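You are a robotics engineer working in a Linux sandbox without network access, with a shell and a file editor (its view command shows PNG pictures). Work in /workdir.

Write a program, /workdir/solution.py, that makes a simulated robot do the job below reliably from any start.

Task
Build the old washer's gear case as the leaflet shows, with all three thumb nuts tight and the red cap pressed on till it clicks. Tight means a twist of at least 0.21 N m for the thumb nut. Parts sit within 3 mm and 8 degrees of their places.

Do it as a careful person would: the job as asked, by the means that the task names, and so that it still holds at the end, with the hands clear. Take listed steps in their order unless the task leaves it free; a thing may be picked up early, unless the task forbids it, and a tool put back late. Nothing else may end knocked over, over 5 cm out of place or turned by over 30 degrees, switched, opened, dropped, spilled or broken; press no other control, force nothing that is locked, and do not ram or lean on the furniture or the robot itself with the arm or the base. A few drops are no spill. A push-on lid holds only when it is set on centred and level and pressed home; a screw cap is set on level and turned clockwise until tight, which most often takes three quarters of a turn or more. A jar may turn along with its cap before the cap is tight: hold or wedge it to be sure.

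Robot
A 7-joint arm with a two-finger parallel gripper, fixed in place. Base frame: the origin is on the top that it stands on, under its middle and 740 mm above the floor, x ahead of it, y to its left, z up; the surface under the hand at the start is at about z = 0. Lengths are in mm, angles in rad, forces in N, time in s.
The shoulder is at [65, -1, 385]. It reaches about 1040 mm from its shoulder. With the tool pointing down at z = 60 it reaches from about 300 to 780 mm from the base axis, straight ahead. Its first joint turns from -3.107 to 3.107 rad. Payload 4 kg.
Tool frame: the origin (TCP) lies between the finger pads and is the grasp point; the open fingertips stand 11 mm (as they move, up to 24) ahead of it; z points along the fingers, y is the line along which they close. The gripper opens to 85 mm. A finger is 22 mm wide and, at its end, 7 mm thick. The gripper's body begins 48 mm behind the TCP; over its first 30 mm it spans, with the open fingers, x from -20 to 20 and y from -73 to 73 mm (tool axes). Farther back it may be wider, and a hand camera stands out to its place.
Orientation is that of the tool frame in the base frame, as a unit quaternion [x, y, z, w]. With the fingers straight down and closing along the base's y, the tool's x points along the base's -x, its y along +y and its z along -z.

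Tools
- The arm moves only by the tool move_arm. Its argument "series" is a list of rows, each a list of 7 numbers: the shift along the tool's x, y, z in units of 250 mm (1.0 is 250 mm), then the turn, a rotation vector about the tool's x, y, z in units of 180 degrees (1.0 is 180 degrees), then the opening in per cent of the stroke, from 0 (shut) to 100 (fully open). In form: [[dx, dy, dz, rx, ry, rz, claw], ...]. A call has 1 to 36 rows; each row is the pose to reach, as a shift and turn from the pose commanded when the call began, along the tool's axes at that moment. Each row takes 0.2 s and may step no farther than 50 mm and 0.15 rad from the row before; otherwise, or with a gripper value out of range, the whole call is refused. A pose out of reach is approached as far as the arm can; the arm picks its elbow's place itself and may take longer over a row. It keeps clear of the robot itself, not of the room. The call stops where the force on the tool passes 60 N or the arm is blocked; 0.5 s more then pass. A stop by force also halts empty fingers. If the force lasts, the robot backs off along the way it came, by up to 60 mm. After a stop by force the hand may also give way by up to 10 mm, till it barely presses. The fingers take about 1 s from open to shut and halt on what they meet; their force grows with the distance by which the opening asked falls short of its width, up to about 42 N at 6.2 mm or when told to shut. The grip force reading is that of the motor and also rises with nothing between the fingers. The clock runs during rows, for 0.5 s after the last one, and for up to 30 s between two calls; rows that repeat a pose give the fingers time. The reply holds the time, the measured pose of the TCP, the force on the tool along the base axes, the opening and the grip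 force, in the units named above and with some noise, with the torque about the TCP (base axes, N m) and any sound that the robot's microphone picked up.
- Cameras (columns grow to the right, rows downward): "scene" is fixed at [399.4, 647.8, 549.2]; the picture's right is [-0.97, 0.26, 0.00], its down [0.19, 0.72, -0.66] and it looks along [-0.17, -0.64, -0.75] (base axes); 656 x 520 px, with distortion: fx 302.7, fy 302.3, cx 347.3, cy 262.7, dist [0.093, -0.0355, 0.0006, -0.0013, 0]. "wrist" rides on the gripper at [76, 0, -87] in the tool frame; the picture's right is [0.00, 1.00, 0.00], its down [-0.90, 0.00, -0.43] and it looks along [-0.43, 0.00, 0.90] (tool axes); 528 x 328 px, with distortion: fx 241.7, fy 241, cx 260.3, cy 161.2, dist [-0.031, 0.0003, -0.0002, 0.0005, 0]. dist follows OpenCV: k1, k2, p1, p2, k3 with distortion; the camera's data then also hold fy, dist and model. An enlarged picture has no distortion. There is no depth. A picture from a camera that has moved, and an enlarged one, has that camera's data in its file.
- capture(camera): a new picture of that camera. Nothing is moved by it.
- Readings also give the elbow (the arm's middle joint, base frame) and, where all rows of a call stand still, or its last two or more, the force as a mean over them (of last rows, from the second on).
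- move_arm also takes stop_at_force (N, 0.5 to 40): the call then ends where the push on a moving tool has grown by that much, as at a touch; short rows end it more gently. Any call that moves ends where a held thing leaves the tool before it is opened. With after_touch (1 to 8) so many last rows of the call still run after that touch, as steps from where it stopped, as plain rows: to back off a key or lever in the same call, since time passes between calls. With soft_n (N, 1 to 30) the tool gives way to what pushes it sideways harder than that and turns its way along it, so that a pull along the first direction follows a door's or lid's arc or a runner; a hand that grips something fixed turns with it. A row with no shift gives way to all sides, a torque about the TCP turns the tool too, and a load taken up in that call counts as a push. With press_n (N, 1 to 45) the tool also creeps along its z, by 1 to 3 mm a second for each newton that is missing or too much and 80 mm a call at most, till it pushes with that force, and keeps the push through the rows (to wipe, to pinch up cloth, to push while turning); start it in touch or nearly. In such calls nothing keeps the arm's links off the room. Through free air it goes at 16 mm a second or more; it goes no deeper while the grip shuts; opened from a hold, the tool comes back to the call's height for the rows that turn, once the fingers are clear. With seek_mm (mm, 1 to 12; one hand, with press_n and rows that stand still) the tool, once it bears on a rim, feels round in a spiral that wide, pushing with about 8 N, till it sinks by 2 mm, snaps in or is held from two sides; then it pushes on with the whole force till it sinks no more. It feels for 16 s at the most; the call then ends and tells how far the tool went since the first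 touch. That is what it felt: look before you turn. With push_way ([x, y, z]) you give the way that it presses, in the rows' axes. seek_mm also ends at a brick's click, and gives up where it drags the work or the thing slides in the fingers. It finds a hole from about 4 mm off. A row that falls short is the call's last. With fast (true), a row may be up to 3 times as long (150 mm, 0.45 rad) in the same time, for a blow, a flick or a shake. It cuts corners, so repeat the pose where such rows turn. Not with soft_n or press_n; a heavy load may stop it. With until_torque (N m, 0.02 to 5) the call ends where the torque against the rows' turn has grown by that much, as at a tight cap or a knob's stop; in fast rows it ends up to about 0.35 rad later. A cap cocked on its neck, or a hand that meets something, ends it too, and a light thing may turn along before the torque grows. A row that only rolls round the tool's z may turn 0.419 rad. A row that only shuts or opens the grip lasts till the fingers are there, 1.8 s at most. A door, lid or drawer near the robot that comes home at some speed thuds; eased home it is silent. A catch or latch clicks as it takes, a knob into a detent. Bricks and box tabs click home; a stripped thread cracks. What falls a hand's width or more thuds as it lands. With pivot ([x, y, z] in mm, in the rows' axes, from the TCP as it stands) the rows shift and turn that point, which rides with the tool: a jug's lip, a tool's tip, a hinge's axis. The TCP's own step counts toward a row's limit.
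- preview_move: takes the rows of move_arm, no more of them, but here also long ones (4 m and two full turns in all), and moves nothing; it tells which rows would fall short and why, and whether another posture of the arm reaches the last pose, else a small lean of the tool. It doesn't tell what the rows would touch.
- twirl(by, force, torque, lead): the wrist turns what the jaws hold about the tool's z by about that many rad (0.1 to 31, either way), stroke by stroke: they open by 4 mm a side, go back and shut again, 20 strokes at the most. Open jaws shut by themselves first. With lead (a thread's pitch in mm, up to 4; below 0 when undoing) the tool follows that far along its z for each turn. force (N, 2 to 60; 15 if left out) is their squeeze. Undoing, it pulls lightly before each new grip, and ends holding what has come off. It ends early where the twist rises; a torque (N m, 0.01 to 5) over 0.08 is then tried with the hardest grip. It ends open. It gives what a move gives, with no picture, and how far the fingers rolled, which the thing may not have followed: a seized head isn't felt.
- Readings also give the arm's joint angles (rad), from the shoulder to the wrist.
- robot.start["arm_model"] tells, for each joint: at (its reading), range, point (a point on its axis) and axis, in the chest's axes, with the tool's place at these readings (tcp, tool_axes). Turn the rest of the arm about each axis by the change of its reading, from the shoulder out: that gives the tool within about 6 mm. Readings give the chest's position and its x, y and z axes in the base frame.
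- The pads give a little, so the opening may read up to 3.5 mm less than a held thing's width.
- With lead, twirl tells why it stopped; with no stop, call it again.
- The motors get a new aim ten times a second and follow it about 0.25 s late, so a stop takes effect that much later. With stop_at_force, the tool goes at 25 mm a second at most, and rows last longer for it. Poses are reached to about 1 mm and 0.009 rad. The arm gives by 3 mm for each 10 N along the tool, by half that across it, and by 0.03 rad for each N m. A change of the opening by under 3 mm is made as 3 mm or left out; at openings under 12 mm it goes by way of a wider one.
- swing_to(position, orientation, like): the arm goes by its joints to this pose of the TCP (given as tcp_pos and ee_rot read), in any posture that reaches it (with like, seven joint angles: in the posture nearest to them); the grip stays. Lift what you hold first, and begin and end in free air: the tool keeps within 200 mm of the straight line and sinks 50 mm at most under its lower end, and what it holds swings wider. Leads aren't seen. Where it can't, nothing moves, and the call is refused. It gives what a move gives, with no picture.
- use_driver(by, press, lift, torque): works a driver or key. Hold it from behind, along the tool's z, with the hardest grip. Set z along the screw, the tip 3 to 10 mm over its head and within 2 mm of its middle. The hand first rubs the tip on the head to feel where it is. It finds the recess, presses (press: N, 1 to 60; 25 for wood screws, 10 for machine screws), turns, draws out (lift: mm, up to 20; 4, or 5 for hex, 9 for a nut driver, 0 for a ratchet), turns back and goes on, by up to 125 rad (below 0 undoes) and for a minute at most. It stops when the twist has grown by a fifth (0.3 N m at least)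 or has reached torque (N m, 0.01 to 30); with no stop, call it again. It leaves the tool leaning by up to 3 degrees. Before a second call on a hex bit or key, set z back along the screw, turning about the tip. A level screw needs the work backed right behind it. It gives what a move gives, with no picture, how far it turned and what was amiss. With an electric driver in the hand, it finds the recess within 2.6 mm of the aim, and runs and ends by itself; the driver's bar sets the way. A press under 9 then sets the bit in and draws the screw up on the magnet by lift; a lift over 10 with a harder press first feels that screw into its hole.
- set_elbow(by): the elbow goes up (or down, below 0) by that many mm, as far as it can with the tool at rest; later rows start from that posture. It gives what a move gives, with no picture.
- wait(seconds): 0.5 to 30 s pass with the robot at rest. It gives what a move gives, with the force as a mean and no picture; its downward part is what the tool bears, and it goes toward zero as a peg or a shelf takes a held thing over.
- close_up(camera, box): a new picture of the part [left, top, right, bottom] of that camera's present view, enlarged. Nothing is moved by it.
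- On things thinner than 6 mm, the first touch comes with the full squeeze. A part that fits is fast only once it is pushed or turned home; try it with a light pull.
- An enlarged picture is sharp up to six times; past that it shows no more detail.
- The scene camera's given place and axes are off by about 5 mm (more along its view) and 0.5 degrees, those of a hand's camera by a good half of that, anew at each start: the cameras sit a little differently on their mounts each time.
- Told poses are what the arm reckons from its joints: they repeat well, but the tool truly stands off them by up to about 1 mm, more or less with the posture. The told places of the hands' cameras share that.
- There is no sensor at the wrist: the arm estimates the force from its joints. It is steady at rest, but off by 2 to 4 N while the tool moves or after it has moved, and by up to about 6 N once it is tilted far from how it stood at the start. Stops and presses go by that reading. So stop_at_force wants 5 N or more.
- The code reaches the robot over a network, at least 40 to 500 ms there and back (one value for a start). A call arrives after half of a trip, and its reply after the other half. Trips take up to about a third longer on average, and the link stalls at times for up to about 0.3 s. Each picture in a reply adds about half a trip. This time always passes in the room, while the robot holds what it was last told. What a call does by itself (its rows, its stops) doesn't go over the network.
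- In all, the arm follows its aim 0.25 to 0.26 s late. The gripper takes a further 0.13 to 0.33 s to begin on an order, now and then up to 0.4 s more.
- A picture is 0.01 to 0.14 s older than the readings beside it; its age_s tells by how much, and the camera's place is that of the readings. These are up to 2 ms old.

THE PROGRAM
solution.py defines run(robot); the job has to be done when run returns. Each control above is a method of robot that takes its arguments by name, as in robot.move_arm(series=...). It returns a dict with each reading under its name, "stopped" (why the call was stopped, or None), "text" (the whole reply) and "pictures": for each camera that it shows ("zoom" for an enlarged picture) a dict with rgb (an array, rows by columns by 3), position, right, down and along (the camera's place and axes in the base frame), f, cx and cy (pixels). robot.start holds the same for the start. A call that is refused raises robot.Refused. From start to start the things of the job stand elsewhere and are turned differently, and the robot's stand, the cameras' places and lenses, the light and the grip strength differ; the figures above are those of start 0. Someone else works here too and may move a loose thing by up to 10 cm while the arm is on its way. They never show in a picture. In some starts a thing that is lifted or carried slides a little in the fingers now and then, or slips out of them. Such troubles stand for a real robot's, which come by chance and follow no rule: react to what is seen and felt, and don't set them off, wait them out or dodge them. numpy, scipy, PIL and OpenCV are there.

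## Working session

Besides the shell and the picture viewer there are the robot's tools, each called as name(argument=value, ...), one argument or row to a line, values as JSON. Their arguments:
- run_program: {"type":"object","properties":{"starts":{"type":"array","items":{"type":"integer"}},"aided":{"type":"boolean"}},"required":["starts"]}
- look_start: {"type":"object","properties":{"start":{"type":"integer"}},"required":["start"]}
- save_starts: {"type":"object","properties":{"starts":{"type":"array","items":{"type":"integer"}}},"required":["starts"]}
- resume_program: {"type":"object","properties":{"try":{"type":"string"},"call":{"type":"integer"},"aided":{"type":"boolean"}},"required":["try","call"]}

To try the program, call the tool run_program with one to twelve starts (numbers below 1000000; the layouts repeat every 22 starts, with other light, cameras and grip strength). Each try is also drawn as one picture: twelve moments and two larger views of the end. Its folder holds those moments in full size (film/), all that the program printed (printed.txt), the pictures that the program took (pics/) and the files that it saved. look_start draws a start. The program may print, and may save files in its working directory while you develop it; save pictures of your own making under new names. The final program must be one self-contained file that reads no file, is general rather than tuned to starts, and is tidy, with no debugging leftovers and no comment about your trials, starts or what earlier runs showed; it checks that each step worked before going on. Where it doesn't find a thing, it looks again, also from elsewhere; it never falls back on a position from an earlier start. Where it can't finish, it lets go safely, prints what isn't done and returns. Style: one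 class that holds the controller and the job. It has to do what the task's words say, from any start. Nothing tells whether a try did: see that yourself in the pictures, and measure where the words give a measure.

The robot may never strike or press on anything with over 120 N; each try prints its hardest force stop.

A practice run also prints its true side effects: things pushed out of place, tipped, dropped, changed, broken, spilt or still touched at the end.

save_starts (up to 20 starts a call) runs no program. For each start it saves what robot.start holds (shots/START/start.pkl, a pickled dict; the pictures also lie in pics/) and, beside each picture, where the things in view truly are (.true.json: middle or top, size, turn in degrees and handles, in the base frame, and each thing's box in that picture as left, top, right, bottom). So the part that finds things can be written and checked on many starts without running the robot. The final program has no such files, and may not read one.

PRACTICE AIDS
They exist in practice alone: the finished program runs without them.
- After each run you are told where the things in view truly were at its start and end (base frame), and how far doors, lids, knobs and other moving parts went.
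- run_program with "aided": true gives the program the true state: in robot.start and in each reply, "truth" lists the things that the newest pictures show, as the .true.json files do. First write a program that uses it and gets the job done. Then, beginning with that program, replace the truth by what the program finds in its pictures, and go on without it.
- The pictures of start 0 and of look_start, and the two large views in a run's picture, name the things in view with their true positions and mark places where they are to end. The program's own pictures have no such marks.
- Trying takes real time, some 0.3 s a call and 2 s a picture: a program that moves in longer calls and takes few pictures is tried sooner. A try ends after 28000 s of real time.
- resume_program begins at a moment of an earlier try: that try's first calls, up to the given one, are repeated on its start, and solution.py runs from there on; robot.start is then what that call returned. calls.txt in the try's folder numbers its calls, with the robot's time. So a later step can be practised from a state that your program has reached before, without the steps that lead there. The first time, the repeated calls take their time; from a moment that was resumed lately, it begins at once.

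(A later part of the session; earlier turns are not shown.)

```bash
cd /workdir; sed -n 800,1180p dev/main.py
```

```text
            mask = sample(green.astype(np.uint8), pixels) * (spread < 2.5)
            mask = cv2.morphologyEx(mask, cv2.MORPH_OPEN, np.ones((3, 3)))
            mask = cv2.morphologyEx(mask, cv2.MORPH_CLOSE, np.ones((9, 9)))
            _, labels, stats, _ = cv2.connectedComponentsWithStats(mask)
            areas = stats[1:, cv2.CC_STAT_AREA] * 8 ** 2
            if areas.max(initial=0) > 250 ** 2:
                break
            if swing is None:
                raise RuntimeError('the mat was not found')
            aside = apply(frame(turn=UP * swing), self.goal[:3])
            self.move(np.r_[aside, self.goal[3] + swing, 0])
            picture = self.robot.capture(camera='scene')['pictures']['scene']
        mat = cells[labels == areas.argmax() + 1, :2]
        centre, size, degrees = cv2.minAreaRect(mat.astype(np.float32))
        across = np.radians(degrees) + np.pi / 2 * (size[0] > size[1])
        self.front = wrapped(across, np.arctan2(centre[1], centre[0]), np.pi)
        self.mat, self.mat_size = frame((*centre, 0), UP * self.front), np.sort(size)
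        behind, along = np.mgrid[0:300:20, -500:500:20].reshape(2, -1)
        self.backdrop = apply(self.mat, np.c_[-min(size) / 2 - behind, along, 1.2 * behind])
        self.aloft = self.backdrop[:, 2].max() + 25

    def tiles(self, margin):
        """Spots whose pictures together cover the mat and a margin round it."""
        extent = self.mat_size + 2 * margin
        rows, columns = (((np.arange(n) + .5) / n - .5) * length for length, n
                         in zip(extent, np.ceil(extent / (320, 290)).astype(int)))
        spots = [apply(self.mat, (x, y, 0)) for y in columns for x in rows]
        first, last = (np.linalg.norm(spots[k] - self.tool[:3, 3]) for k in (0, -1))
        return spots[::-1] if last < first else spots

    def overview(self, spot, turn=0., above=285.):
        """A picture from high up of the mat round the spot."""
        spot, yaw = np.r_[spot[:2], self.floor], self.front + turn
        stance = np.r_[spot + 20 * level(yaw) + above * UP, yaw, 0]
        for _ in range(40):
            if not self.reaches(stance):
                out = (stance[:3] - self.shoulder)[:2]
                stance[:2] += 10 * out / np.linalg.norm(out) * np.sign(400 - np.linalg.norm(out))
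        self.opening = STROKE
        self.travel(stance)
        return self.look(spot, above / 1.9)

    def take_stock(self, view, spot):
        """Enter the upright parts that the view shows round the spot, in place of those known."""
        spot = np.r_[spot[:2], self.floor]
        self.loose = [thing for thing in self.loose if np.linalg.norm(middle(thing) - spot) > 130]
        wanted = [name for name in PARTS if self.count(name, self.built) < COUNTS[name]]
        self.enter([thing for name in wanted for thing in self.candidates(view, name, spot, 175)])

    def enter(self, found):
        """Add to the loose parts; where two claim the same room, keep the likelier one."""
        found, self.loose = [thing for thing in found if thing] + self.loose, []
        for thing in sorted(found, key=lambda thing: -thing.likeness - radius(thing.name) / 150):
            if thing.likeness > .27 and self.missing(thing.name) and self.has_room(thing):
                self.loose.append(thing)

    def forget(self, thing):
        """Strike a part from the loose ones; a search for it would begin where it was."""
        self.loose = [other for other in self.loose if other is not thing]
        self.last_seen = middle(thing)

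    def off_mat(self, points):
        """How far points lie beyond the mat's edge; below zero, within it."""
        return (abs(apply(np.linalg.inv(self.mat), points)[..., :2]) - self.mat_size / 2).max(-1)

    def has_room(self, thing):
        """Whether the thing can be where it seems to be: by the mat, and where nothing else is."""
        place = middle(thing)
        fitted = [middle(other) for other in self.built if other.name == thing.name]
        return (self.off_mat(place) < 60
                and all(np.linalg.norm(place - spot) > 6 for spot in self.refuted)
                and all(np.linalg.norm((place - spot)[:2]) > 10 for spot in fitted)
                and not any(overlap(thing, other) for other in self.built + self.loose))

    def is_borne(self, thing):
        """Whether the mat or some known thing lies close enough under the thing to bear it."""
        return surface(thing)[:, 2].min() < self.floor + 24 or any(
            overlap(Thing(thing.name, over(thing, -drop)), other)
            for drop in (8, 16, 24) for other in self.built + self.loose)

    def missing(self, name):
        """How many parts of this kind are neither built in nor known to lie somewhere."""
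        return COUNTS[name] - self.count(name, self.built + self.loose)

    @staticmethod
    def count(name, things):
        return sum(thing.name == name for thing in things)

    def survey(self):
        """Find the base, measure it, and list the parts."""
        self.find_mat()
        for margin in (0, 0, 40):
            try:
                self.move(np.r_[self.goal[:2], self.aloft, self.goal[3:]],
                          np.r_[self.mat[:2, 3], self.aloft, self.front, 0])
                self.raise_elbow()
                views = [(self.overview(spot), spot) for spot in self.tiles(margin)]
                found = [thing for (view, spot), z in product(views, (0, 10, 20))
                         for thing in self.candidates(view, 'base', spot + UP * z, 175)
                         if thing.likeness > .3]
                if not found:
                    raise Setback('it was not found')
                self.measure_base(max(found, key=lambda thing: thing.likeness).pose[:3, 3])
                break
            except Setback as setback:
                print(f'base: {setback}')
                self.untwist()
        else:
            raise RuntimeError('the base could not be measured')
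        for view, spot in views:
            view.camera = view.told @ self.mount
            self.take_stock(view, spot)

    @staticmethod
    def pegs(layout):
        """Post, pins and studs for a layout (x, y, z of the base, pins' and studs' heading)."""
        plate = layout[:3] + UP * PLATE
        pins = plate + PIN_CIRCLE * level(spaced(4, layout[3]))
        studs = plate + STUD_CIRCLE * level(spaced(3, layout[4]))
        return [Thing(name, frame(foot)) for name, feet
                in (('post', [plate]), ('pin', pins), ('stud', studs)) for foot in feet]

    def heading(self, view, name, plate, circle, count):
        """The turn of a circle of equal pegs round the base's middle."""
        pose, nearby = frame(plate), square(4, .8).reshape(-1, 3)
        points, directions, weights = self.outline(view, name, pose)
        crisp, angles = weights == 1, spaced(180)
        shifts = (circle * level(angles)[:, None] + nearby).reshape(-1, 3)
        outline = points[crisp], directions[crisp], weights[crisp]
        scores = self.match(view, pose, outline, shifts, 1)
        return angles[scores.reshape(count, 180 // count, -1).max(2).sum(0).argmax()]

    def measure_base(self, foot):
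        """Measure the base's pegs and the camera's seat together, from views and one touch."""
        views = []
        for aside, above, turn in ((70, 190, 0), (0, 135, -1.57), (0, 135, 0), (0, 135, 1.57)):
            place = foot + aside * level(self.front + np.pi / 2) + above * UP
            self.move(np.r_[place, self.front + turn, 0])
            views.append(self.look(foot + UP * np.array([[PLATE], [75]]), STUD_CIRCLE + 12))
        foot = self.fit(views[2], 'base', [frame(foot)], 10, rise=12)[0][:3, 3]
        layout = np.r_[foot, self.heading(views[2], 'pin', foot + UP * PLATE, PIN_CIRCLE, 4),
                       self.heading(views[2], 'stud', foot + UP * PLATE, STUD_CIRCLE, 3)]
        layout = self.adjust(views, layout, 8, 20)
        grey = self.project(views[2], foot + UP * PLATE + 47 * level(spaced(40)))
        self.cast[:2] = np.median(sample(views[2].hues, grey[None])[0, :, :2], axis=0)
        post = top(self.pegs(layout)[0])
        self.opening = 0
        between_pins = wrapped(layout[3] + np.pi / 4, self.front, np.pi / 2)
        self.move(np.r_[post[:2], self.goal[2], between_pins, 0])
        self.rise_to(post[2] + 16 + fingertip(0))
        layout[2] += self.touch(post[2] - 16 + fingertip(0)) - post[2]
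        self.rise_to(foot[2] + 135)
        layout = self.adjust(views, self.adjust(views, layout, 6, .05), 2, .05)
        self.floor = layout[2]
        self.built = [Thing('base', frame(layout[:3], UP * layout[4]))] + self.pegs(layout)

    def adjust(self, views, layout, span, height_doubt):
        """Fit the layout and the camera's seat to where the pegs' tops appear in the views."""
        sightings = []
        for view in views:
            for index, peg in enumerate(self.pegs(layout)):
                pose, score = self.fit(view, peg.name, [peg.pose], span, tries=1)
                if score > .3:
                    seen = self.project(view, top(Thing(peg.name, pose)))
                    sightings.append((view, index, seen))
        if len(sightings) < 14:
            raise Setback('its pins were not seen well enough')

        def misses(x):
            self.mount = frame(x[5:8], x[8:])
            tops = [top(peg) for peg in self.pegs(x[:5])]
            for view in views:
                view.camera = view.told @ self.mount
            off = np.array([self.project(view, tops[k]) - seen for view, k, seen in sightings])
            return np.r_[off.real, off.imag, (x[2] - layout[2]) / height_doubt,
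                         x[5:8] / 10, x[8:] / .016]

        best = least_squares(misses, np.r_[layout, np.zeros(6)], loss='soft_l1', f_scale=.4,
                             x_scale=[1, 1, 1, .02, .02, 1, 1, 1, .01, .01, .01]).x
        misses(best)
        return best[:5]

    def search(self, name):
        """Look for a missing part where it was last seen, then all over the mat.

        A doubtful find counts only if the whole round shows nothing better.
        """
        if self.searches == len(ASPECTS):
            raise RuntimeError(f'a {name} was not found')
        turn, finds = ASPECTS[self.searches], []
        looks = [(self.last_seen, turn, 285.), (self.last_seen, turn - 1.1, 200.),
                 (middle(self.built[0]), turn + 1.1, 200.)]
        looks += [(spot, turn, 285.) for spot in self.tiles(80 * max(turn, 0))]
        for spot, turn, above in looks:
            try:
                self.regroup()
                spot, view = np.r_[spot[:2], self.floor], self.overview(spot, turn, above)
                if above > 250:
                    self.take_stock(view, spot)
                if not self.missing(name):
                    return
                for seen in filter(None, map(self.locate, self.leads(view, name, spot, above))):
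                    finds.append(seen)
                    if seen.likeness > .34 and self.has_room(seen):
                        return self.enter([seen])
            except Setback as setback:
                print(f'While looking for the {name}: {setback}')
            if above < 250:
                self.refuted = []
        self.enter(finds)
        if self.missing(name):
            self.searches, self.offered = self.searches + 1, True
            raise Setback('it was not found')

    def leads(self, view, name, spot, above):
        """The three likeliest ways in which a part may have fallen, in a view round the spot."""
        base = self.built[0].pose[:3, 3]
        found = self.candidates(view, name, spot, .6 * above, fallen=True)
        for z in (25, 58) if np.linalg.norm(spot - base) < 200 else ():
            found += self.candidates(view, name, base + UP * z, 85, fallen=True)
        found = [self.settled(view, thing, 20, self.others(None))
                 for thing in found if thing.likeness > .16]
        found = sorted(filter(None, found), key=lambda thing: -thing.likeness)
        return islice(filter(self.is_borne, filter(self.has_room, found)), 3)

    def locate(self, thing):
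        """Look closely at a loose part and return it as it is seen now, or None."""
        name, (x, y, z) = thing.name, middle(thing)
        self.opening = min(2 * radius(name), KINDS[name].width + 12) + 6
        z += 20 if thing.pose[2, 2] > .9 else 55 + height(name) / 2
        hover = [(cost + 60 * lean, np.r_[x, y, z, yaw + ASPECTS[self.searches], lean])
                 for cost, yaw in self.yaws() for lean in np.arange(6) * .07]
        self.travel(min((choice for choice in hover if self.reaches(choice[1] + (0, 0, 90, 0, 0))),
                        key=lambda choice: choice[0], default=hover[72])[1])
        seen = self.recognise(self.look(surface(thing), 12), thing)
        if not seen or seen.likeness < .36:
            # In a wider picture the gears' teeth blur into the circles that are looked for.
            wider = self.recognise(self.look(middle(thing), 100), thing)
            if wider and wider.likeness > (seen.likeness + .15 if seen else .36):
                seen = wider
        if not seen:
            self.refuted.append(middle(thing))
        return seen

    def recognise(self, view, thing):
        """The part that a close view shows near the thing's place, if any."""
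        name = thing.name
        spins = np.radians([0, -2, 2, -4, 4, -6, 6]) if name == 'cover' else [0]
        guesses = [thing.pose @ frame(turn=UP * spin) for spin in spins]
        pose, score = self.fit(view, name, guesses, 11, 12, [.1 * UP] * (name == 'cover'))
        fits = [(pose, score)]
        if not is_upright(thing) or score < .42:
            anyhow = [frame(middle(thing), turn) @ frame(-UP * height(name) / 2)
                      for turn in attitudes(name) if radius(name) < 30]
            raised = surface(thing)[:, 2].min() > self.floor + 3.5
            fits += [self.fit_tilted(view, name, some, 11, rise)
                     for some, rise in ((guesses, 16), (guesses, 0), (anyhow, 3 * raised)) if some]
        fits = [self.judge(view, name, *fitted) for fitted in fits]
        fits = [self.settled(view, fit, 6, self.others(thing))
                for fit in fits if fit.likeness > .29]
        return max(filter(None, fits), default=None,
                   key=lambda fit: fit.likeness + .04 * is_upright(fit))

    # ------------------------------------------------------------------ handling parts

    def grasps(self, thing):
        """(cost, stance, gap) for the ways in which the fingers can close on a part."""
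        kind, axis = KINDS[thing.name], thing.pose[:3, 2]
        standing, ground = not is_lying(thing.pose), surface(thing)[:, 2].min()
        places = waists(thing.name)
        for (cost, yaw), lean in product(self.yaws(210), np.arange(LEANS[0], LEANS[1], .07)):
            across, ahead = level(yaw + np.pi / 2), np.sin(lean) * level(yaw) - np.cos(lean) * UP
            slant = wrapped(lean + np.arctan2(axis @ level(yaw), axis[2]))
            cost, ways = cost + 100 * abs(axis @ across), []
            if abs(axis @ across) > .2:
                continue
            if standing and -.15 < slant < .4:
                tips = top(thing) + (thing.name == 'ring') * RING_WALL * across
                tips += level(yaw) * np.tan(slant) * kind.depth / 2
                tips -= axis * (kind.depth - 8 * abs(slant))
                ways.append((60 * abs(slant) + 60 * max(0, -slant), tips, kind.width))
            elif not standing:
                cost += 120 * abs(slant - np.clip(slant, *LEANS)) + 20 * abs(lean)
                within_reach = places if abs(slant) < 1.7 else places[:1]
                for (z, width), depth in product(within_reach, (7, 3)):
                    tips = apply(thing.pose, UP * z) + depth * ahead
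                    tips[2] = max(tips[2], ground + 1.5 + 11 * abs(np.sin(lean)))
                    awkward = abs(z - (height(thing.name) - 10)) + 70 * (self.off_mat(tips) > 0)
                    ways.append((awkward - 3 * depth, tips, width))
            for (awkward, tips, width), margin in product(ways, (10, 5)):
                stance = np.r_[tips - ahead * fingertip(min(width, STROKE)), yaw, lean]
                cost_in_all = cost + awkward + 30 * self.tries_at(stance) + 8 * (10 - margin)
                if width + margin < STROKE:
                    yield cost_in_all, stance, width + margin

    def tries_at(self, stance):
        """How often the present part has been gripped or pushed in much this stance."""
        return sum((abs(stance - other) < (20, 20, 20, .4, .2)).all() for other in self.tried)

    def pick(self, name):
        """Take the part of this kind that lies nearest to the base."""
        if self.missing(name):
            self.search(name)
        thing = min((thing for thing in self.loose if thing.name == name),
                    key=lambda thing: np.linalg.norm(middle(thing) - middle(self.built[0])))
        seen = self.locate(thing)
        self.forget(thing)
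        if not seen:
            raise Setback('it is no longer where it was')
        self.loose.append(seen)
        if self.fumbles == 2:
            self.fumbles = 0
            try:
                self.drag(seen)
            finally:
                self.forget(seen)
            raise Setback('it had to be drawn to where there is more room')
        self.fumbles += 1
        stance, opening = self.roomiest(self.grasps(seen), seen)
        self.opening = opening
        self.tried.append(stance)
        self.travel(stance)
        self.move(stance, step=5, guard=10)
        if self.tool[2, 3] > stance[2] + 2.5:
            raise Setback('the fingers met something beside it')
        self.grip(0)
        if self.gap < 3:
            if seen.likeness < .36 or self.fumbles > 1:
                self.refuted.append(middle(seen))
            self.forget(seen)
            raise Setback('the fingers closed on nothing')
        if not KINDS[name].width - 3.5 < self.gap < opening - 2:
            raise Setback('the fingers did not close on it')
        self.forget(seen)
        pose = np.linalg.inv(self.tool) @ seen.pose
        squaring = np.cross(pose[:3, 2], pose[:3, 2] * (1, 0, 1))
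        pose = turned(pose, squaring, UP * fingertip(self.gap))
        pose[1, 3] = RING_WALL * (name == 'ring')
        self.held, self.snapped, self.fumbles, self.searches = Thing(name, pose), False, 0, 0

    def drag(self, thing):
        """With the fingertips on top of it, draw a part that is hemmed in toward more room."""
        points, outward = surface(thing), middle(thing) - middle(self.built[0])
        crown = points[points[:, 2] > points[:, 2].max() - 1.5].mean(0)
        near = [other for other in self.others(thing)
                if np.linalg.norm(middle(other) - middle(thing)) < radius(other.name) + 90]
        home, choices = self.poise(crown, 0, 4, thing), []
        for way in level(spaced(16)):
            steps = [Thing(thing.name, frame(way * length + 3 * UP) @ thing.pose)
                     for length in (7, 14, 21, 28)]
            stuck = sum(overlap(step, other) for step in steps for other in near)
            end = np.r_[(crown + 22 * way)[:2], home, self.goal[3:]]
            cost = 40 * stuck - 15 * way @ outward / np.linalg.norm(outward)
            choices.append((cost + 30 * self.tries_at(end), end, 0))
        end, _ = self.roomiest(choices, thing)
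        self.tried.append(end)
        self.rise_to(home - 6, step=3, guard=7)
        self.rise_to(self.goal[2] - 3, free=False)
        self.move(np.r_[end[:2], self.goal[2:]], step=4, guard=15)

    def in_hand(self):
        """The held part in the base frame."""
        return Thing(self.held.name, self.tool @ self.held.pose)

    def foot(self):
        return self.in_hand().pose[:3, 3]

    def slant(self):
        """The lean of the hand in which the held part is upright."""
        return np.arctan2(self.held.pose[0, 2], -self.held.pose[2, 2])

    def stance_for(self, foot, yaw):
        """The stance in which the held part stands upright with its foot at this point."""
        stance = np.r_[0, 0, 0, yaw, self.slant()]
        stance[:3] = foot - (tool_pose(stance) @ self.held.pose)[:3, 3]
        return stance

    def measure_held(self, view):
        """Measure how the part sits between the fingers; False if it is not seen there."""
        name, expected = self.in_hand()[:2]
        forward, across = self.tool[:3, :2].T
```

```bash
cd /workdir; sed -n 1180,1549p dev/main.py
```

```text
        forward, across = self.tool[:3, :2].T
        tips = apply(self.tool, UP * (fingertip(self.gap) - 3))
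        axes = [.1 * across] + {'cover': [.1 * UP], 'ring': [.1 * forward]}.get(name, [])
        droops = np.arange(0, .2, .025) if name == 'ring' else [0]
        guesses = [turned(expected, forward * droop, tips) for droop in droops]
        pose, score = self.fit(view, name, guesses, 6, 6, axes, doubt=.015)
        swung = self.swung(view, pose) if name == 'sun' else None
        if swung is not None:
            pose, score = swung, 1
        elif score < .5:
            guesses = [turned(expected, across * a, tips) for a in np.arange(-12, 13) * .04]
            other, better = self.fit(view, name, guesses, 12, 12, axes)
            if better > score + .07:
                pose, score = other, better
        if score > .25:
            self.held = Thing(name, np.linalg.inv(self.tool) @ pose)
        return score > .25

    def swung(self, view, pose):
        """The sun's pose, swung about its tip onto its gear; None if no gear is seen there.

        The teeth hide the gear's rim from `fit`, but the smooth face ends sharply at their roots.
        """
        (r, z, _), tip = KINDS['sun'].section[2], top(Thing('sun', pose))
        circles = np.multiply.outer(r + np.array([-1.45, -.45, .55]), level(spaced(200))) + UP * z

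        def sharpness(swing):
            brightness = sample(view.hues, self.project(view, apply(swing, circles)))[..., 2]
            on_face, at_roots = abs(np.diff(brightness, axis=0)).clip(0, .15).mean(1)
            return at_roots - on_face

        turns = product(np.arange(-.021, .022, .003), np.arange(-.36, .36, .003))
        best = max((turned(pose, view.tool[:3, :2] @ turn, tip) for turn in turns), key=sharpness)
        return best if sharpness(best) > .05 else None

    def let_go(self):
        """Let go of the held part and rise clear of it."""
        part = self.in_hand()
        self.release()
        self.held, self.last_seen = None, middle(part)
        self.rise_to(max(surface(part)[:, 2].max() + 36, self.clear_height(self.goal)))
        return part

    def set_down(self):
        """Put the held part on a free spot of the mat, as upright as the hand's lean allows."""
        self.regroup()
        if not self.held:
            return
        self.measure_held(self.look(surface(self.in_hand()), 12))
        name, lean = self.held.name, np.clip(self.slant(), *LEANS)
        may_topple = abs(self.slant() - lean) > .25
        needed = max(radius(name), height(name) * may_topple)
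        spots = apply(self.mat, square(self.mat_size[1] / 2, 30).reshape(-1, 3))
        spots = spots[self.off_mat(spots) < -needed - 10]
        taken = np.vstack([surface(thing) for thing in self.built + self.loose])[::3, :2]
        rooms = [np.linalg.norm(taken - spot[:2], axis=1).min() - needed for spot in spots]
        costs = 3 * (45 - np.array(rooms)).clip(0)
        costs += np.linalg.norm(spots - self.tool[:3, 3], axis=1) / 20
        choices = []
        for cost, yaw in self.yaws(180, 15):
            part = Thing(name, tool_pose(np.r_[0, 0, 0, yaw, lean]) @ self.held.pose)
            offset = np.r_[-middle(part)[:2], self.floor - surface(part)[:, 2].min()]
            stances = [np.r_[spot + offset, yaw, lean] for spot in spots]
            choices += [(cost + more + 30 * self.tries_at(stance), stance, self.gap + 6)
                        for more, stance in zip(costs, stances)]
        stance, _ = self.roomiest(choices)
        self.tried.append(stance)
        self.travel(stance)
        self.move(stance - (0, 0, 2, 0, 0), step=5, guard=8)
        pose, self.offered = self.let_go().pose, False
        righted = frame(pose[:3, 3], UP * np.arctan2(pose[1, 0], pose[0, 0]))
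        self.loose.append(Thing(name, pose if may_topple else righted))

    def yaw_for(self, seat):
        """The yaw in which to put the held part on its seat."""
        if self.held.name == 'cover':
            ear = (tool_pose(self.stance_for(seat[:3, 3], 0)) @ self.held.pose)[:3, 0]
            turn = np.arctan2(seat[1, 0], seat[0, 0]) - np.arctan2(ear[1], ear[0])
            return wrapped(turn, self.front, 2 * np.pi / 3)
        stance, _ = self.roomiest((cost, self.stance_for(seat[:3, 3], yaw), self.gap + 6)
                                  for cost, yaw in self.yaws())
        return stance[3]

    def sight(self, seat, peg, entry):
        """Bring the held part over its peg and measure both; the seat follows the peg."""
        name, target = self.held.name, np.r_[seat[:2, 3], entry]
        stance = self.stance_for(target + 14 * UP, self.yaw_for(seat))
        if radius(name) < 30:
            lift = max(self.clear_height(stance) - stance[2], 0)
            ray = (tool_pose(stance) @ self.eye)[:3, 3] + lift * UP - target
            hidden = radius(name) + 9 - (lift + 14) * .8 * np.hypot(*ray[:2]) / ray[2]
            stance[:3] -= level(stance[3]) * max(hidden, 0)
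        self.travel(stance)
        view = self.look(np.vstack([surface(self.in_hand()), target + 9 * level(spaced(4))]), 6)
        if not self.measure_held(view):
            self.set_down()
            raise Setback('it was not seen in the hand')
        if radius(name) < 30:
            tip = TIPS[peg.name]
            expected = frame((*target[:2], top(peg)[2] - height(tip)))
            pose, score = self.fit(view, tip, [expected], 5, doubt=.02)
            for known in [seat] + [thing.pose for thing in self.built]:
                known[:2, 3] += (pose[:2, 3] - target[:2]) * (score > .4)

    def start_on(self, target, yaw):
        """Lower the held part onto a peg's top; True if it has begun to slip over it."""
        near = self.stance_for(target + 7 * UP, yaw)
        self.move(np.r_[near[:2], self.goal[2], near[3:]])
        if self.move(near, step=5, guard=10):
            return False
        self.move(near - (0, 0, 5, 0, 0))
        self.move(self.stance_for(target - 4.5 * UP, yaw), step=3, free=False)
        return self.foot()[2] < target[2] - 1.2

    def slide_down(self, seat, yaw):
        """Lower the held part toward its seat, giving way to the peg; True if it got there."""
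        for _ in range(6):
            before = self.foot()
            self.move(self.stance_for(np.r_[before[:2], seat[2, 3] - 2], yaw), step=4, guard=12)
            if self.foot()[2] < seat[2, 3] + 1.5:
                return True
            if self.held.name == 'planet':
                # A planet that has caught on its bush comes free with a twist under a light push.
                deeper = self.foot() - 4.5 * UP
                self.move(*(self.stance_for(deeper, yaw + turn) for turn in (0, .25, -.25, 0)),
                          step=4, free=False)
            if self.foot()[2] > before[2] - .3:
                break
        return False

    def put_on(self, seat, peg, entry):
        """Put the held part on its peg, as far down as it goes in the fingers, and let go."""
        name = self.held.name
        for nudge in NUDGES:
            self.sight(seat, peg, entry)
            if not -.3 < self.slant() < .5:
                break
            yaw, self.offered = self.yaw_for(seat) if name == 'cover' else self.goal[3], True
            if not self.start_on(apply(frame((*seat[:2, 3], entry), UP * yaw), (*nudge, 0)), yaw):
                continue
            if name in PRESS_FITS:
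                deeper = np.r_[self.foot()[:2], entry - 11]
                self.move(self.stance_for(deeper, yaw), step=3, free=False)
            elif not self.slide_down(seat, yaw):
                # Lifting a planet that has jammed would pull its bush off the pin.
                if radius(name) > 30 or entry - self.foot()[2] < (1.8 if name == 'planet' else 3):
                    continue
            self.let_go()
            return
        self.set_down()
        raise Setback('it would not go on')

    def height_on(self, name, seat, entry):
        """How high over its seat a part sits on its peg, or None if it is not seen there."""
        upright = [frame(UP * z) @ seat for z in np.arange(0, entry - seat[2, 3] + 3, 3)]
        cocked = [pose @ frame(turn=turn)
                  for pose in upright for turn in square(.08, .08).reshape(-1, 3)]
        for yaw in (self.goal[3], self.front + (1 if self.goal[3] < self.front else -1)):
            self.travel(np.r_[seat[:2, 3], entry + height(name) + 36, yaw, 0])
            view = self.look([seat[:3, 3], top(Thing(name, upright[-1]))], radius(name) + 4)
            for guesses in (upright, cocked):
                pose, score = self.fit(view, name, guesses, 2, 2, np.eye(3)[:2] * .1)
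                (inside,), _ = self.tint(view, name, pose)
                needed = np.clip(.65 - .5 * inside, .38 if name == 'ring' else .3, .5)
                if name == 'sun':
                    # By its outline alone, a bush in line with the bare post passes for its tip.
                    pose = self.swung(view, pose)
                if score > needed and pose is not None and np.linalg.norm((pose - seat)[:2, 3]) < 4:
                    return (pose - seat)[2, 3] + radius(name) * max(np.hypot(*pose[:2, 2]) - .06, 0)
        return None

    def poise(self, point, gap, above, skip=None):
        """Hold the fingertips a little over a point; the TCP's height if they rest on it."""
        home = point + UP * fingertip(gap)
        stances = [(cost, np.r_[home, yaw, 0]) for cost, yaw in self.yaws()]
        stance, _ = self.roomiest(((cost + 9 * self.tries_at(stance), stance, gap + 6)
                                   for cost, stance in stances), skip)
        self.tried.append(stance)
        self.travel(stance + (0, 0, above + 12, 0, 0))
        self.grip(gap)
        self.rise_to(home[2] + above + 3)
        return home[2]

    def press(self, thing, above):
        """Push a part home with the fingertips; True if it went home.

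        A press fit is pushed harder by steps, a loose one only lightly: if it has caught, it
        would give with a jerk, and it comes free when the push is taken off.
        """
        home = self.poise(top(thing), 0 if thing.name in ('cap', 'sun', 'bush') else 15, above)
        done, before = False, home + max(above, 2)
        limit = 23 if thing.name in PRESS_FITS else min(6 + len(self.tried), 16)
        for beyond in np.minimum((8, 11, 16, 20, 23, 23), limit):
            self.rise_to(max(before, home) - beyond, step=4, free=False)
            reached = self.tool[2, 3]
            stands = max(before - .4, home - 3) < reached < home + 1.5
            done = self.snapped if thing.name == 'cap' else stands
            if done:
                break
            before = reached
        self.release()
        self.withdraw()
        return done

    def feel(self, nut):
        """How high over its seat a nut stands on its stud."""
        above = self.touch(self.poise(top(nut), 15, 12) - 3) - top(nut)[2]
        self.rise_to(self.tool[2, 3] + 10)
        return above

    def twist(self, steps):
        """The mean torque against some small clockwise steps of the hand."""
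        readings = []
        for _ in range(steps):
            self.roll(.05)
            readings.append(self.torque)
        return np.mean(readings)

    def screw(self, nut, above, angle, gauge=False):
        """Turn a nut clockwise, stroke by stroke, from where `feel` left the hand.

        A nut that is tight slips in the fingers; with `gauge`, tell the twist that this takes.
        """
        kind, strokes = KINDS['nut'], int(angle / 4.6) + 1
        home, swing = top(nut) + UP * (fingertip(kind.width) - kind.depth), angle / strokes
        first, twist = self.azimuth(home) + swing / 2, None
        self.grip(kind.width + 9)
        for stroke in range(strokes):
            self.roll(self.goal[3] - first)
            gauging = gauge and stroke == strokes - 1
            idle = self.twist(10) if gauging else 0
            self.move(np.r_[home + UP * above, first, 0])
            self.grip(0)
            if abs(self.gap - kind.width) > 3.5:
                raise Setback('the fingers did not close on it')
            sink = min(PITCH * swing / (2 * np.pi), max(above, 0))
            self.roll(swing, sink + .5, until_torque=2.5 * TIGHT)
            above -= sink
            twist = self.twist(7) - idle if gauging else None
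            self.grip(kind.width + 9)
        self.withdraw()
        return twist

    def regroup(self):
        """After a setback: note whether the part is still held, and rise clear."""
        if self.held:
            self.grip(0)
            if self.gap < 5:
                self.held, self.last_seen = None, self.tool[:3, 3]
        if not self.held and self.gap > max(self.opening + 3, 5):
            self.grip(self.gap + 8)
        if self.strained:
            self.untwist()
        self.withdraw()

    # ------------------------------------------------------------------ the job

    def install(self, name, seat, peg, entry=None):
        """Put one part in its place and make sure that it sits there."""
        entry = top(peg)[2] if entry is None else entry
        self.tried, self.refuted, self.last_seen = [], [], seat[:3, 3]
        self.searches, self.offered, forced = 0, False, False
        for _ in range(30):
            try:
                self.regroup()
                let_go = self.offered and not self.held
                above = self.height_on(name, seat, entry) if let_go else None
                if above is None or (name == 'ring' and above > 2):
                    self.offered = forced = False
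                    if not self.held:
                        self.pick(name)
                    if not -.3 < self.slant() < .5 or self.gap > KINDS[name].width + 3.5:
                        self.set_down()
                    else:
                        self.put_on(seat, peg, entry)
                elif above > SLACK.get(name, 2.4 if forced else -9 if name in PRESS_FITS else 1.6):
                    forced = self.press(Thing(name, seat), above)
                else:
                    self.built.append(Thing(name, seat))
                    return self.built[-1]
            except Setback as setback:
                print(f'{name}: {setback}')
        raise RuntimeError(f'the {name} could not be fitted')

    def run_down(self, nut):
        """Screw a nut down to just short of the cover."""
        for _ in range(8):
            try:
                self.regroup()
                self.tried, above = [], self.feel(nut)
                if above < 1:
                    return
                self.screw(nut, above, 2 * np.pi * (above - .6) / PITCH)
            except Setback as setback:
                print(f'nut: {setback}')
        raise RuntimeError('a nut does not run down its stud')

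    def tighten(self, nut, gauge):
        """Turn a nut till it sits on the cover and, with `gauge`, is felt to be tight."""
        twist = None
        for _ in range(5):
            try:
                self.regroup()
                self.tried, above = [], self.feel(nut)
                if above < .6 and twist is not None and twist > TIGHT:
                    return True
                twist = self.screw(nut, above, 2 * np.pi * max(above, 0) / PITCH + 2.5, gauge)
                if not gauge:
                    return False
            except Setback as setback:
                print(f'nut: {setback}')
        return False

    def fasten(self, nuts):
        """Tighten the nuts evenly: one that is tight long before the others cocks the cover."""
        for nut in nuts:
            self.run_down(nut)
        for nut in nuts:
            self.tighten(nut, gauge=False)
        self.doubts += ['a nut was not felt to be tight'
                        for nut in nuts if not self.tighten(nut, gauge=True)]

    def build(self):
        """The leaflet's steps, in their order."""
        self.survey()
        base, post, *pegs = self.built
        self.install('bearing', over(post, 0), post)
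        bushes = [self.install('bush', over(pin, 0), pin) for pin in pegs[:4]]
        for bush in bushes:
            self.install('planet', over(bush, 10), bush)
        gear_tops = over(post, height('bearing') + GEAR)[2, 3]
        sun = self.install('sun', over(post, height('bearing')), post, gear_tops - 1.5)
        self.install('bearing', over(sun, GEAR), sun)
        ring = self.install('ring', over(base, PLATE), None, gear_tops)
        cover = self.install('cover', over(ring, height('ring')), sun)
        self.fasten([self.install('nut', over(stud, height('ring') + EAR_TOP), stud)
                     for stud in pegs[4:]])
        seal = self.install('seal', over(cover, height('cover')), sun)
        pulley = self.install('pulley', over(seal, height('seal')), sun)
        self.install('cap', over(pulley, height('pulley')), sun)

    def finish(self):
        """Put down whatever is still held and take the hand well clear."""
        for last_resort in (False, False, True):
            try:
                self.regroup()
                if self.held and last_resort:
                    self.rise_to(self.floor, step=5, guard=8)
                    self.let_go()
                elif self.held:
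                    self.set_down()
                self.rise_to(max(self.goal[2], self.floor + 220))
                return
            except (Setback, self.robot.Refused) as trouble:
                print(f'While withdrawing: {trouble}')

    def run(self):
        try:
            self.build()
            print(f'The gear case is built, but {self.doubts[0]}.' if self.doubts else
                  'The gear case is built: the thumb nuts are tight and the cap has clicked.')
        except Exception as trouble:
            left = {name: COUNTS[name] - self.count(name, self.built) for name in PARTS}
            listed = ', '.join(f'{count} {name}' for name, count in left.items() if count)
            print(f'Not finished: {trouble}. Still to be fitted: {listed}.')
        self.finish()


def run(robot):
    Builder(robot).run()
```

```bash
cd /workdir; cat dev/mk.sh; cat dev/hooks.py; cat dev/x_drop2.py; cat dev/ev.sh dev/lg.sh; cat /tmp/e.py; ls runs | tail -14
```

```text
#!/bin/bash
# usage: mk.sh [stop_after_installs] [resume_state] [extra_file]
cd /workdir
{ cat dev/main.py; echo; echo "_STOP=${1:-99}; _RESUME='${2:-}'; _TRACE=['sight','start_on','slide_down','height_on','press','feel','screw','tighten','run_down','pick','put_on','search','untwist']"; cat dev/hooks.py; [ -n "$3" ] && cat $3; } > solution.py
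python -c "import ast;ast.parse(open('/workdir/solution.py').read())"


# ======================= development hooks (not part of the final program) =======================
import pickle as _pk, time as _time, traceback as _tb, os as _os, sys as _sys
np.set_printoptions(precision=2, suppress=True, linewidth=200)
_LOG = open('log.txt', 'a', buffering=1)
_S = SimpleNamespace(n=0, t=0., views=0, inst=0, depth=0)
def _log(*a): print(*a, file=_LOG)
def _r(x, d=1): return np.round(np.asarray(x, float), d).tolist()

class _Robot:
    def __init__(self, robot): self._robot = robot; self.start = robot.start; self.Refused = robot.Refused
    def __getattr__(self, name):
        f = getattr(self._robot, name)
        def call(**k):
            t0 = _time.time()
            try: r = f(**k)
            except self.Refused as e:
                _log('REFUSED', name, e, k); raise
            _S.n += 1; _S.t = r.get('t', _S.t)
            who = _sys._getframe(1); chain = []
            while who and len(chain) < 3:
                if who.f_code.co_name not in ('send', 'move', 'rise_to', 'call', 'wrapper', '<listcomp>'): chain.append(who.f_code.co_name)
                who = who.f_back
            opts = {a: b for a, b in k.items() if a not in ('series', 'camera')}
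            extra = [l for l in r['text'].split('\n') if not l.startswith(('t:', 'tcp_pos', 'ee_rot', 'force:', 'ft_torque', 'finger_', 'joint angles', 'elbow', 'chest', 'picture', 'truth', 'joints allow', 'mean force'))]
            if 'tcp_pos' in r and name != 'close_up':
                _log(f"#{_S.n} t={_S.t:.0f} r={_time.time()-t0:.0f} {name}[{len(k.get('series', []))}] {'<'.join(chain[:2])} {opts or ''} p={_r(r['tcp_pos'])} F={_r(r['force'])} T={_r(r['ft_torque'], 3)} gap={r['finger_gap']} gf={r['finger_force']} j7={r['joint angles'][6]:.2f}", ' | '.join(extra)[:330])
            else:
                _log(f"#{_S.n} t={_S.t:.0f} {name} {'<'.join(chain[:2])} {opts}")
            return r
        return call

_mv = Builder.make_view
def _make_view(self, picture, tool, gap):
    v = _mv(self, picture, tool, gap); v.rgb = picture['rgb']; v.n = _S.n; v.k = 0
    p = {k: picture[k] for k in ('position', 'right', 'down', 'along', 'f', 'cx', 'cy', 'rgb')}
    p.update(R=tool[:3, :3], tcp=tool[:3, 3], gap=gap, mount=self.mount, held=tuple(self.held) if self.held else None)
    _pk.dump(p, open(f'v{_S.n:04d}.pkl', 'wb'))
    return v
Builder.make_view = _make_view
_fit = Builder.fit
def _fit2(self, view, name, guesses, span, *a, **k):
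    pose, score = _fit(self, view, name, guesses, span, *a, **k)
    who = _sys._getframe(1).f_code.co_name
    if who not in ('candidates', 'adjust', '<listcomp>', '<genexpr>', 'fit_tilted'):
        tint = np.ravel(self.tint(view, name, pose))
        _log(f"   fit {who} {name} {_r(pose[:3, 3], 2)} axis {_r(pose[:2, 2], 3)} head {np.degrees(np.arctan2(pose[1, 0], pose[0, 0])):.1f} score {score:.2f} tint {_r(tint, 2)} d={_r(pose[:3, 3] - guesses[0][:3, 3])}")
        im = cv2.resize(view.rgb[:, :, ::-1], None, fx=2, fy=2, interpolation=cv2.INTER_CUBIC)
        P, _, w = self.outline(view, name, pose)
        for u, ww in zip(self.project(view, apply(pose, P)), w):
            cv2.circle(im, (int((u.real + .5) * 32 - 8), int((u.imag + .5) * 32 - 8)), 16, (0, 0, 255) if ww == 1 else (255, 0, 255), -1, cv2.LINE_AA, 4)
        cv2.putText(im, f'{who} {name} {score:.2f}', (4, im.shape[0] - 8), 0, .9, (0, 255, 255), 2)
        cv2.imwrite(f'o{view.n:04d}_{view.k}.jpg', im, [1, 80]); view.k += 1
    return pose, score
Builder.fit = _fit2
def _traced(name, show):
    f = getattr(Builder, name)
    def wrapper(self, *a, **k):
        try: out = f(self, *a, **k)
        except Setback as e:
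            _log(f'  !! {name}: Setback {e}'); raise
        _log(f'  -> {name}', show(self, a, out)); return out
    setattr(Builder, name, wrapper)
def _things(ts): return '; '.join(f'{t.name} {t.pose[0, 3]:.0f},{t.pose[1, 3]:.0f},{t.pose[2, 3]:.0f} {t.likeness:.2f}' + ('' if t.pose[2, 2] > .99 else f' ax{_r(t.pose[:3, 2], 2)}') for t in sorted(ts, key=lambda t: t.name))
for _n in _TRACE:
    if hasattr(Builder, _n): _traced(_n, lambda s, a, o: o if not isinstance(o, np.ndarray) else _r(o, 2))
_traced('locate', lambda s, a, o: _things([a[0]]) + ' => ' + (_things([o]) if o else 'None'))
_traced('candidates', lambda s, a, o: _things(o) if len(a) > 3 and a[3] < 175 else '.') if 0 else None
_traced('take_stock', lambda s, a, o: _things(s.loose))
_traced('measure_base', lambda s, a, o: f'{_r(s.built[0].pose[:3, 3], 2)} {_r(s.built[2].pose[:3, 3], 2)} {_r(s.built[6].pose[:3, 3], 2)} mount {_r(s.mount[:3, 3], 2)} {_r(Rotation.from_matrix(s.mount[:3, :3]).as_rotvec(), 4)}')

_cand = Builder.candidates
def _cand2(self, view, name, spot, span, fallen=False):
    out = _cand(self, view, name, spot, span, fallen)
    if fallen: _log('  -> fallen', view.n, _r(spot, 0), _things([t for t in out if t.likeness > .15]))
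    return out
Builder.candidates = _cand2
def _plain(x):
    if isinstance(x, Thing): return ('#T', *x)
    if isinstance(x, list): return [_plain(y) for y in x]
    return x
def _unplain(x):
    if isinstance(x, tuple) and x and isinstance(x[0], str) and x[0] == '#T': return Thing(*x[1:])
    if isinstance(x, list): return [_unplain(y) for y in x]
    return x
_install, _survey = Builder.install, Builder.survey
def _install2(self, name, seat, *a, **k):
    _S.inst += 1
    if _RESUME and _S.inst < _S.resume_inst: return Thing(name, seat)
    if _RESUME and _S.inst == _S.resume_inst: self.built = _S.built
    if _S.inst > _STOP: raise RuntimeError('dev stop')
    _log(f'== install {_S.inst} {name} at call {_S.n} t={_S.t:.0f} real={_time.time() - _S.t0:.0f}')
    _pk.dump((_S.n, _S.inst, {k: _plain(v) for k, v in self.__dict__.items() if k not in ('robot', 'reply')}), open(f'state{_S.inst:02d}.pk', 'wb'))
    return _install(self, name, seat, *a, **k)
def _survey2(self):
    if not _RESUME: return _survey(self)
    _S.n, _S.resume_inst, state = _pk.load(open(_RESUME, 'rb'))
    self.__dict__.update({k: _unplain(v) for k, v in state.items()})
    _S.built = self.built; self.built = self.built[:9]
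Builder.install, Builder.survey = _install2, _survey2

_bld = Builder.build
def _bld2(self):
    try: _bld(self)
    except Exception: _log(_tb.format_exc()); raise
Builder.build = _bld2

def run(robot):
    _S.t0 = _time.time()
    if _RESUME:
        first = _pk.load(open(_os.path.dirname(_RESUME) + '/start.pk', 'rb'))
        robot.start.update({k: first[k] for k in ('arm_model',) if k not in robot.start})
        robot.start.setdefault('pictures', {}).update(first['pictures'])
    _pk.dump({k: v for k, v in robot.start.items() if k != 'truth'}, open('start.pk', 'wb'))
    try: Builder(_Robot(robot)).run()
    except Exception:
        _log(_tb.format_exc()); print(_tb.format_exc()[-600:])
    _log(f'== end at call {_S.n} t={_S.t:.0f} real={_time.time() - _S.t0:.0f}')

_pick0 = Builder.pick
def _pick(self, name):
    _pick0(self, name)
    if not hasattr(_S, 'todo'):
        _S.rng = np.random.default_rng(int(_os.getcwd().split('start')[-1]) + _SEED)
        _S.todo = set(_S.rng.choice(np.arange(1, 20), 4, replace=False).tolist()); _log('TODO', _S.todo)
    if _S.inst not in _S.todo: return
    _S.todo.discard(_S.inst); rng = _S.rng; base = self.built[0].pose[:3, 3]
    self.withdraw()
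    spot = self.goal[:3] + rng.uniform(.15, .8) * (base - self.goal[:3])
    lean = rng.choice([-.55, 0, .5]) if radius(name) < 20 else 0
    self.travel(np.r_[spot[:2], self.goal[2] + rng.uniform(0, 15), self.goal[3], lean])
    self.grip(self.gap + 14); self.held = None; self.last_seen = self.tool[:3, 3].copy()
    _log('DD', name, _r(self.last_seen, 0), lean)
    self.rise_to(self.goal[2] + 30)
    raise Setback('forced drop')
Builder.pick = _pick
_SEED = 0
#!/bin/bash
# usage: ev.sh run from to [width] : events only
awk -v a=$2 -v b=$3 '/^#/{n=substr($1,2)+0; next} n>=a && n<=b && !/take_stock|-> pick|-> sight|^ +\[/{print n, $0}' /workdir/runs/$1/log.txt | sed -E 's/ +/ /g; s/; the commanded.*//; s/ head [-0-9.]*//' | cut -c1-${4:-190}
#!/bin/bash
# usage: lg.sh run from to [width]
sed -E 's/ ?\|? ?joints allow a turn[^]]*\]//; s/mean force: \[[^]]*\]//; s/ T=\[[^]]*\]//; s/move_arm//; s/; the commanded pose.*//; s/the force on the tool changed by as much as was asked/GUARD/' /workdir/runs/$1/log.txt | awk -v a=$2 -v b=$3 '/^#/{n=substr($1,2)+0} n>=a && n<=b' | grep -v close_up | cut -c1-${4:-200}
f='/workdir/dev/main.py'; s=open(f).read()
def rep(a,b,n=1):
    global s
    assert s.count(a)==n,(s.count(a),a); s=s.replace(a,b)
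def between(a,b,new):
    global s
    i=s.index(a); j=s.index(b,i); s=s[:i]+new+s[j:]
def save(): open(f,'w').write(s)
028_start8823
028_start8826
029_start6600
029_start6601
029_start6602
029_start6603
029_start6604
029_start6606
029_start6607
029_start6608
029_start6609
029_start6610
029_start6612
029_start6614
```

```bash
cd /workdir; for r in 6600 6606 6607; do echo == $r; grep -n -B7 -A3 'passed its limit' runs/029_start$r/log.txt | cut -c1-260; done
```

```text
== 6600
529-#350 t=533 r=1 move_arm[1] grip<poise  p=[350.1, 344.8, 153.1] F=[1.5, 1.5, 0.5] T=[-0.29, 0.35, 0.06] gap=14.8 gf=0.1 j7=2.09 
530-#351 t=534 r=1 move_arm[2] poise<press  p=[350.1, 344.9, 101.2] F=[1.1, 2.0, 2.2] T=[-0.47, 0.2, 0.17] gap=14.8 gf=0.0 j7=2.08 
531-#352 t=535 r=7 move_arm[3] press<install  p=[350.8, 345.0, 97.5] F=[-0.6, -0.1, 16.8] T=[-0.34, 0.34, 0.17] gap=15.2 gf=0.7 j7=2.08 
532-#353 t=536 r=9 move_arm[1] press<install  p=[350.9, 345.3, 97.4] F=[-1.7, -1.5, 24.5] T=[-0.42, 0.42, 0.17] gap=15.5 gf=2.0 j7=2.08 
533-#354 t=538 r=19 move_arm[2] press<install  p=[351.0, 346.8, 94.2] F=[-3.2, -1.1, 24.7] T=[-0.31, 0.32, 0.13] gap=14.5 gf=0.0 j7=2.08 
534-#355 t=539 r=16 move_arm[2] press<install  p=[351.2, 346.6, 89.1] F=[-2.5, -1.9, 31.1] T=[-0.5, 0.44, 0.19] gap=13.5 gf=2.7 j7=2.07 
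535-#356 t=540 r=15 move_arm[3] press<install  p=[351.3, 346.7, 82.2] F=[-2.8, -3.7, 33.0] T=[-0.28, 0.44, 0.06] gap=13.5 gf=2.9 j7=2.07 
536:#357 t=542 r=19 move_arm[2] press<install  p=[351.3, 346.6, 82.3] F=[1.2, -0.5, 4.0] T=[-0.12, 0.3, 0.0] gap=12.8 gf=0.5 j7=2.06 stops so far: 1, the hardest at 60 N | stopped in row 2: the force on the tool passed its limit at 60 N (the readings are from 
537:  !! press: Setback stopped in row 2: the force on the tool passed its limit at 60 N (the readings are from after the stop); the commanded pose is now the measured one
538-#358 t=543 r=7 move_arm[2] withdraw<regroup  p=[350.8, 346.4, 109.0] F=[0.7, -0.5, -0.2] T=[0.06, 0.2, 0.02] gap=16.0 gf=0.0 j7=2.07 stops so far: 1, the hardest at 60 N | stopped in row 1: the held thing left the tool; the commanded pose is now the measur
539-#359 t=543 r=2 move_arm[1] withdraw<regroup  p=[350.8, 346.1, 153.9] F=[1.9, 2.1, 1.6] T=[-0.28, 0.33, 0.0] gap=16.0 gf=0.0 j7=2.08 stops so far: 1, the hardest at 60 N
540-#360 t=545 r=1 move_arm[3] travel<height_on  p=[350.9, 344.4, 162.6] F=[-0.3, 1.5, 1.0] T=[-0.19, -0.09, 0.05] gap=16.0 gf=0.1 j7=2.08 stops so far: 1, the hardest at 60 N
== 6606
413-#262 t=374 r=2 move_arm[1] grip<poise  p=[350.3, 344.8, 152.4] F=[0.7, 0.1, 1.4] T=[0.19, 0.16, 0.14] gap=14.8 gf=0.0 j7=-0.77 
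414-#263 t=375 r=1 move_arm[2] poise<press  p=[350.5, 345.1, 97.3] F=[1.3, -0.1, 1.2] T=[0.14, 0.23, 0.1] gap=14.8 gf=0.1 j7=-0.76 
415-#264 t=376 r=8 move_arm[3] press<install  p=[350.8, 345.3, 94.4] F=[-1.9, -2.5, 17.1] T=[-0.07, 0.29, 0.26] gap=15.2 gf=1.3 j7=-0.76 
416-#265 t=377 r=9 move_arm[1] press<install  p=[350.6, 345.4, 91.1] F=[-2.7, -4.6, 19.0] T=[0.07, 0.23, 0.17] gap=15.2 gf=1.4 j7=-0.76 
417-#266 t=378 r=10 move_arm[3] press<install  p=[350.6, 345.5, 83.5] F=[-3.0, -3.4, 19.4] T=[-0.03, 0.07, 0.23] gap=15.2 gf=2.2 j7=-0.76 
418-#267 t=380 r=17 move_arm[3] press<install  p=[351.0, 346.5, 81.3] F=[-5.1, -3.8, 35.1] T=[-0.25, 0.22, 0.03] gap=14.4 gf=0.1 j7=-0.76 
419-#268 t=382 r=18 move_arm[2] press<install  p=[351.1, 346.9, 81.3] F=[-6.1, -7.7, 48.1] T=[-0.33, 0.3, 0.12] gap=14.4 gf=14.9 j7=-0.76 
420:#269 t=382 r=8 move_arm[1] release<press  p=[350.7, 347.7, 81.6] F=[-0.2, -2.5, 5.2] T=[-0.05, 0.23, 0.03] gap=15.2 gf=2.3 j7=-0.76 stops so far: 1, the hardest at 60 N | stopped in row 1: the force on the tool passed its limit at 60 N (the readings are fr
421:  !! press: Setback stopped in row 1: the force on the tool passed its limit at 60 N (the readings are from after the stop); the commanded pose is now the measured one
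422-#270 t=383 r=9 move_arm[2] withdraw<regroup  p=[350.6, 349.6, 152.2] F=[1.4, 0.6, 0.1] T=[0.11, 0.17, 0.12] gap=14.8 gf=0.1 j7=-0.78 stops so far: 1, the hardest at 60 N
423-#271 t=385 r=2 move_arm[3] travel<height_on  p=[350.6, 345.6, 162.2] F=[0.9, 1.2, -0.7] T=[-0.01, 0.29, 0.03] gap=14.8 gf=0.0 j7=-0.77 stops so far: 1, the hardest at 60 N
424-#272 t=385 close_up look<height_on {'box': [197, 125, 339, 213]}
== 6607
1092-#806 t=1194 r=2 move_arm[3] travel<poise  p=[351.0, 346.6, 156.5] F=[-0.5, -0.4, -1.1] T=[0.11, 0.01, -0.11] gap=35.5 gf=0.1 j7=0.56 
1093-#807 t=1195 r=2 move_arm[1] grip<poise  p=[350.8, 345.9, 156.3] F=[-0.6, -0.6, -0.6] T=[0.09, -0.03, -0.04] gap=14.8 gf=0.1 j7=0.57 
1094-#808 t=1196 r=1 move_arm[1] poise<press  p=[351.2, 345.3, 147.1] F=[0.8, -0.2, -0.3] T=[0.06, 0.02, -0.16] gap=14.8 gf=0.0 j7=0.56 
1095-#809 t=1197 r=8 move_arm[3] press<install  p=[351.5, 345.4, 141.4] F=[-2.4, -1.3, 11.0] T=[-0.04, 0.15, -0.15] gap=14.8 gf=0.1 j7=0.55 
1096-#810 t=1198 r=11 move_arm[2] press<install  p=[351.5, 345.6, 135.7] F=[-2.1, -2.6, 11.0] T=[0.09, 0.19, -0.05] gap=14.8 gf=0.6 j7=0.55 
1097-#811 t=1200 r=13 move_arm[3] press<install  p=[351.4, 345.5, 125.2] F=[-2.2, -2.8, 11.1] T=[0.07, -0.04, -0.08] gap=14.8 gf=0.1 j7=0.54 
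1098-#812 t=1201 r=16 move_arm[4] press<install  p=[351.4, 345.5, 115.1] F=[-2.4, -3.7, 22.5] T=[-0.29, 0.29, -0.03] gap=14.8 gf=0.8 j7=0.54 
1099:#813 t=1203 r=35 move_arm[4] press<install  p=[351.9, 345.9, 115.2] F=[-1.3, 0.0, 2.4] T=[-0.01, -0.07, 0.04] gap=14.4 gf=0.0 j7=0.55 stops so far: 1, the hardest at 60 N | stopped in row 4: the force on the tool passed its limit at 60 N (the readings are
1100:  !! press: Setback stopped in row 4: the force on the tool passed its limit at 60 N (the readings are from after the stop); the commanded pose is now the measured one
1101-#814 t=1204 r=7 move_arm[1] withdraw<regroup  p=[351.3, 345.3, 153.2] F=[1.2, 0.5, 0.2] T=[-0.03, 0.31, 0.04] gap=14.4 gf=0.1 j7=0.55 stops so far: 1, the hardest at 60 N
1102-#815 t=1205 r=2 move_arm[3] travel<height_on  p=[351.4, 345.3, 161.9] F=[0.8, -0.3, -1.3] T=[-0.01, 0.16, -0.06] gap=14.4 gf=0.1 j7=0.56 stops so far: 1, the hardest at 60 N
1103-#816 t=1205 close_up look<height_on {'box': [194, 135, 325, 216]}
```

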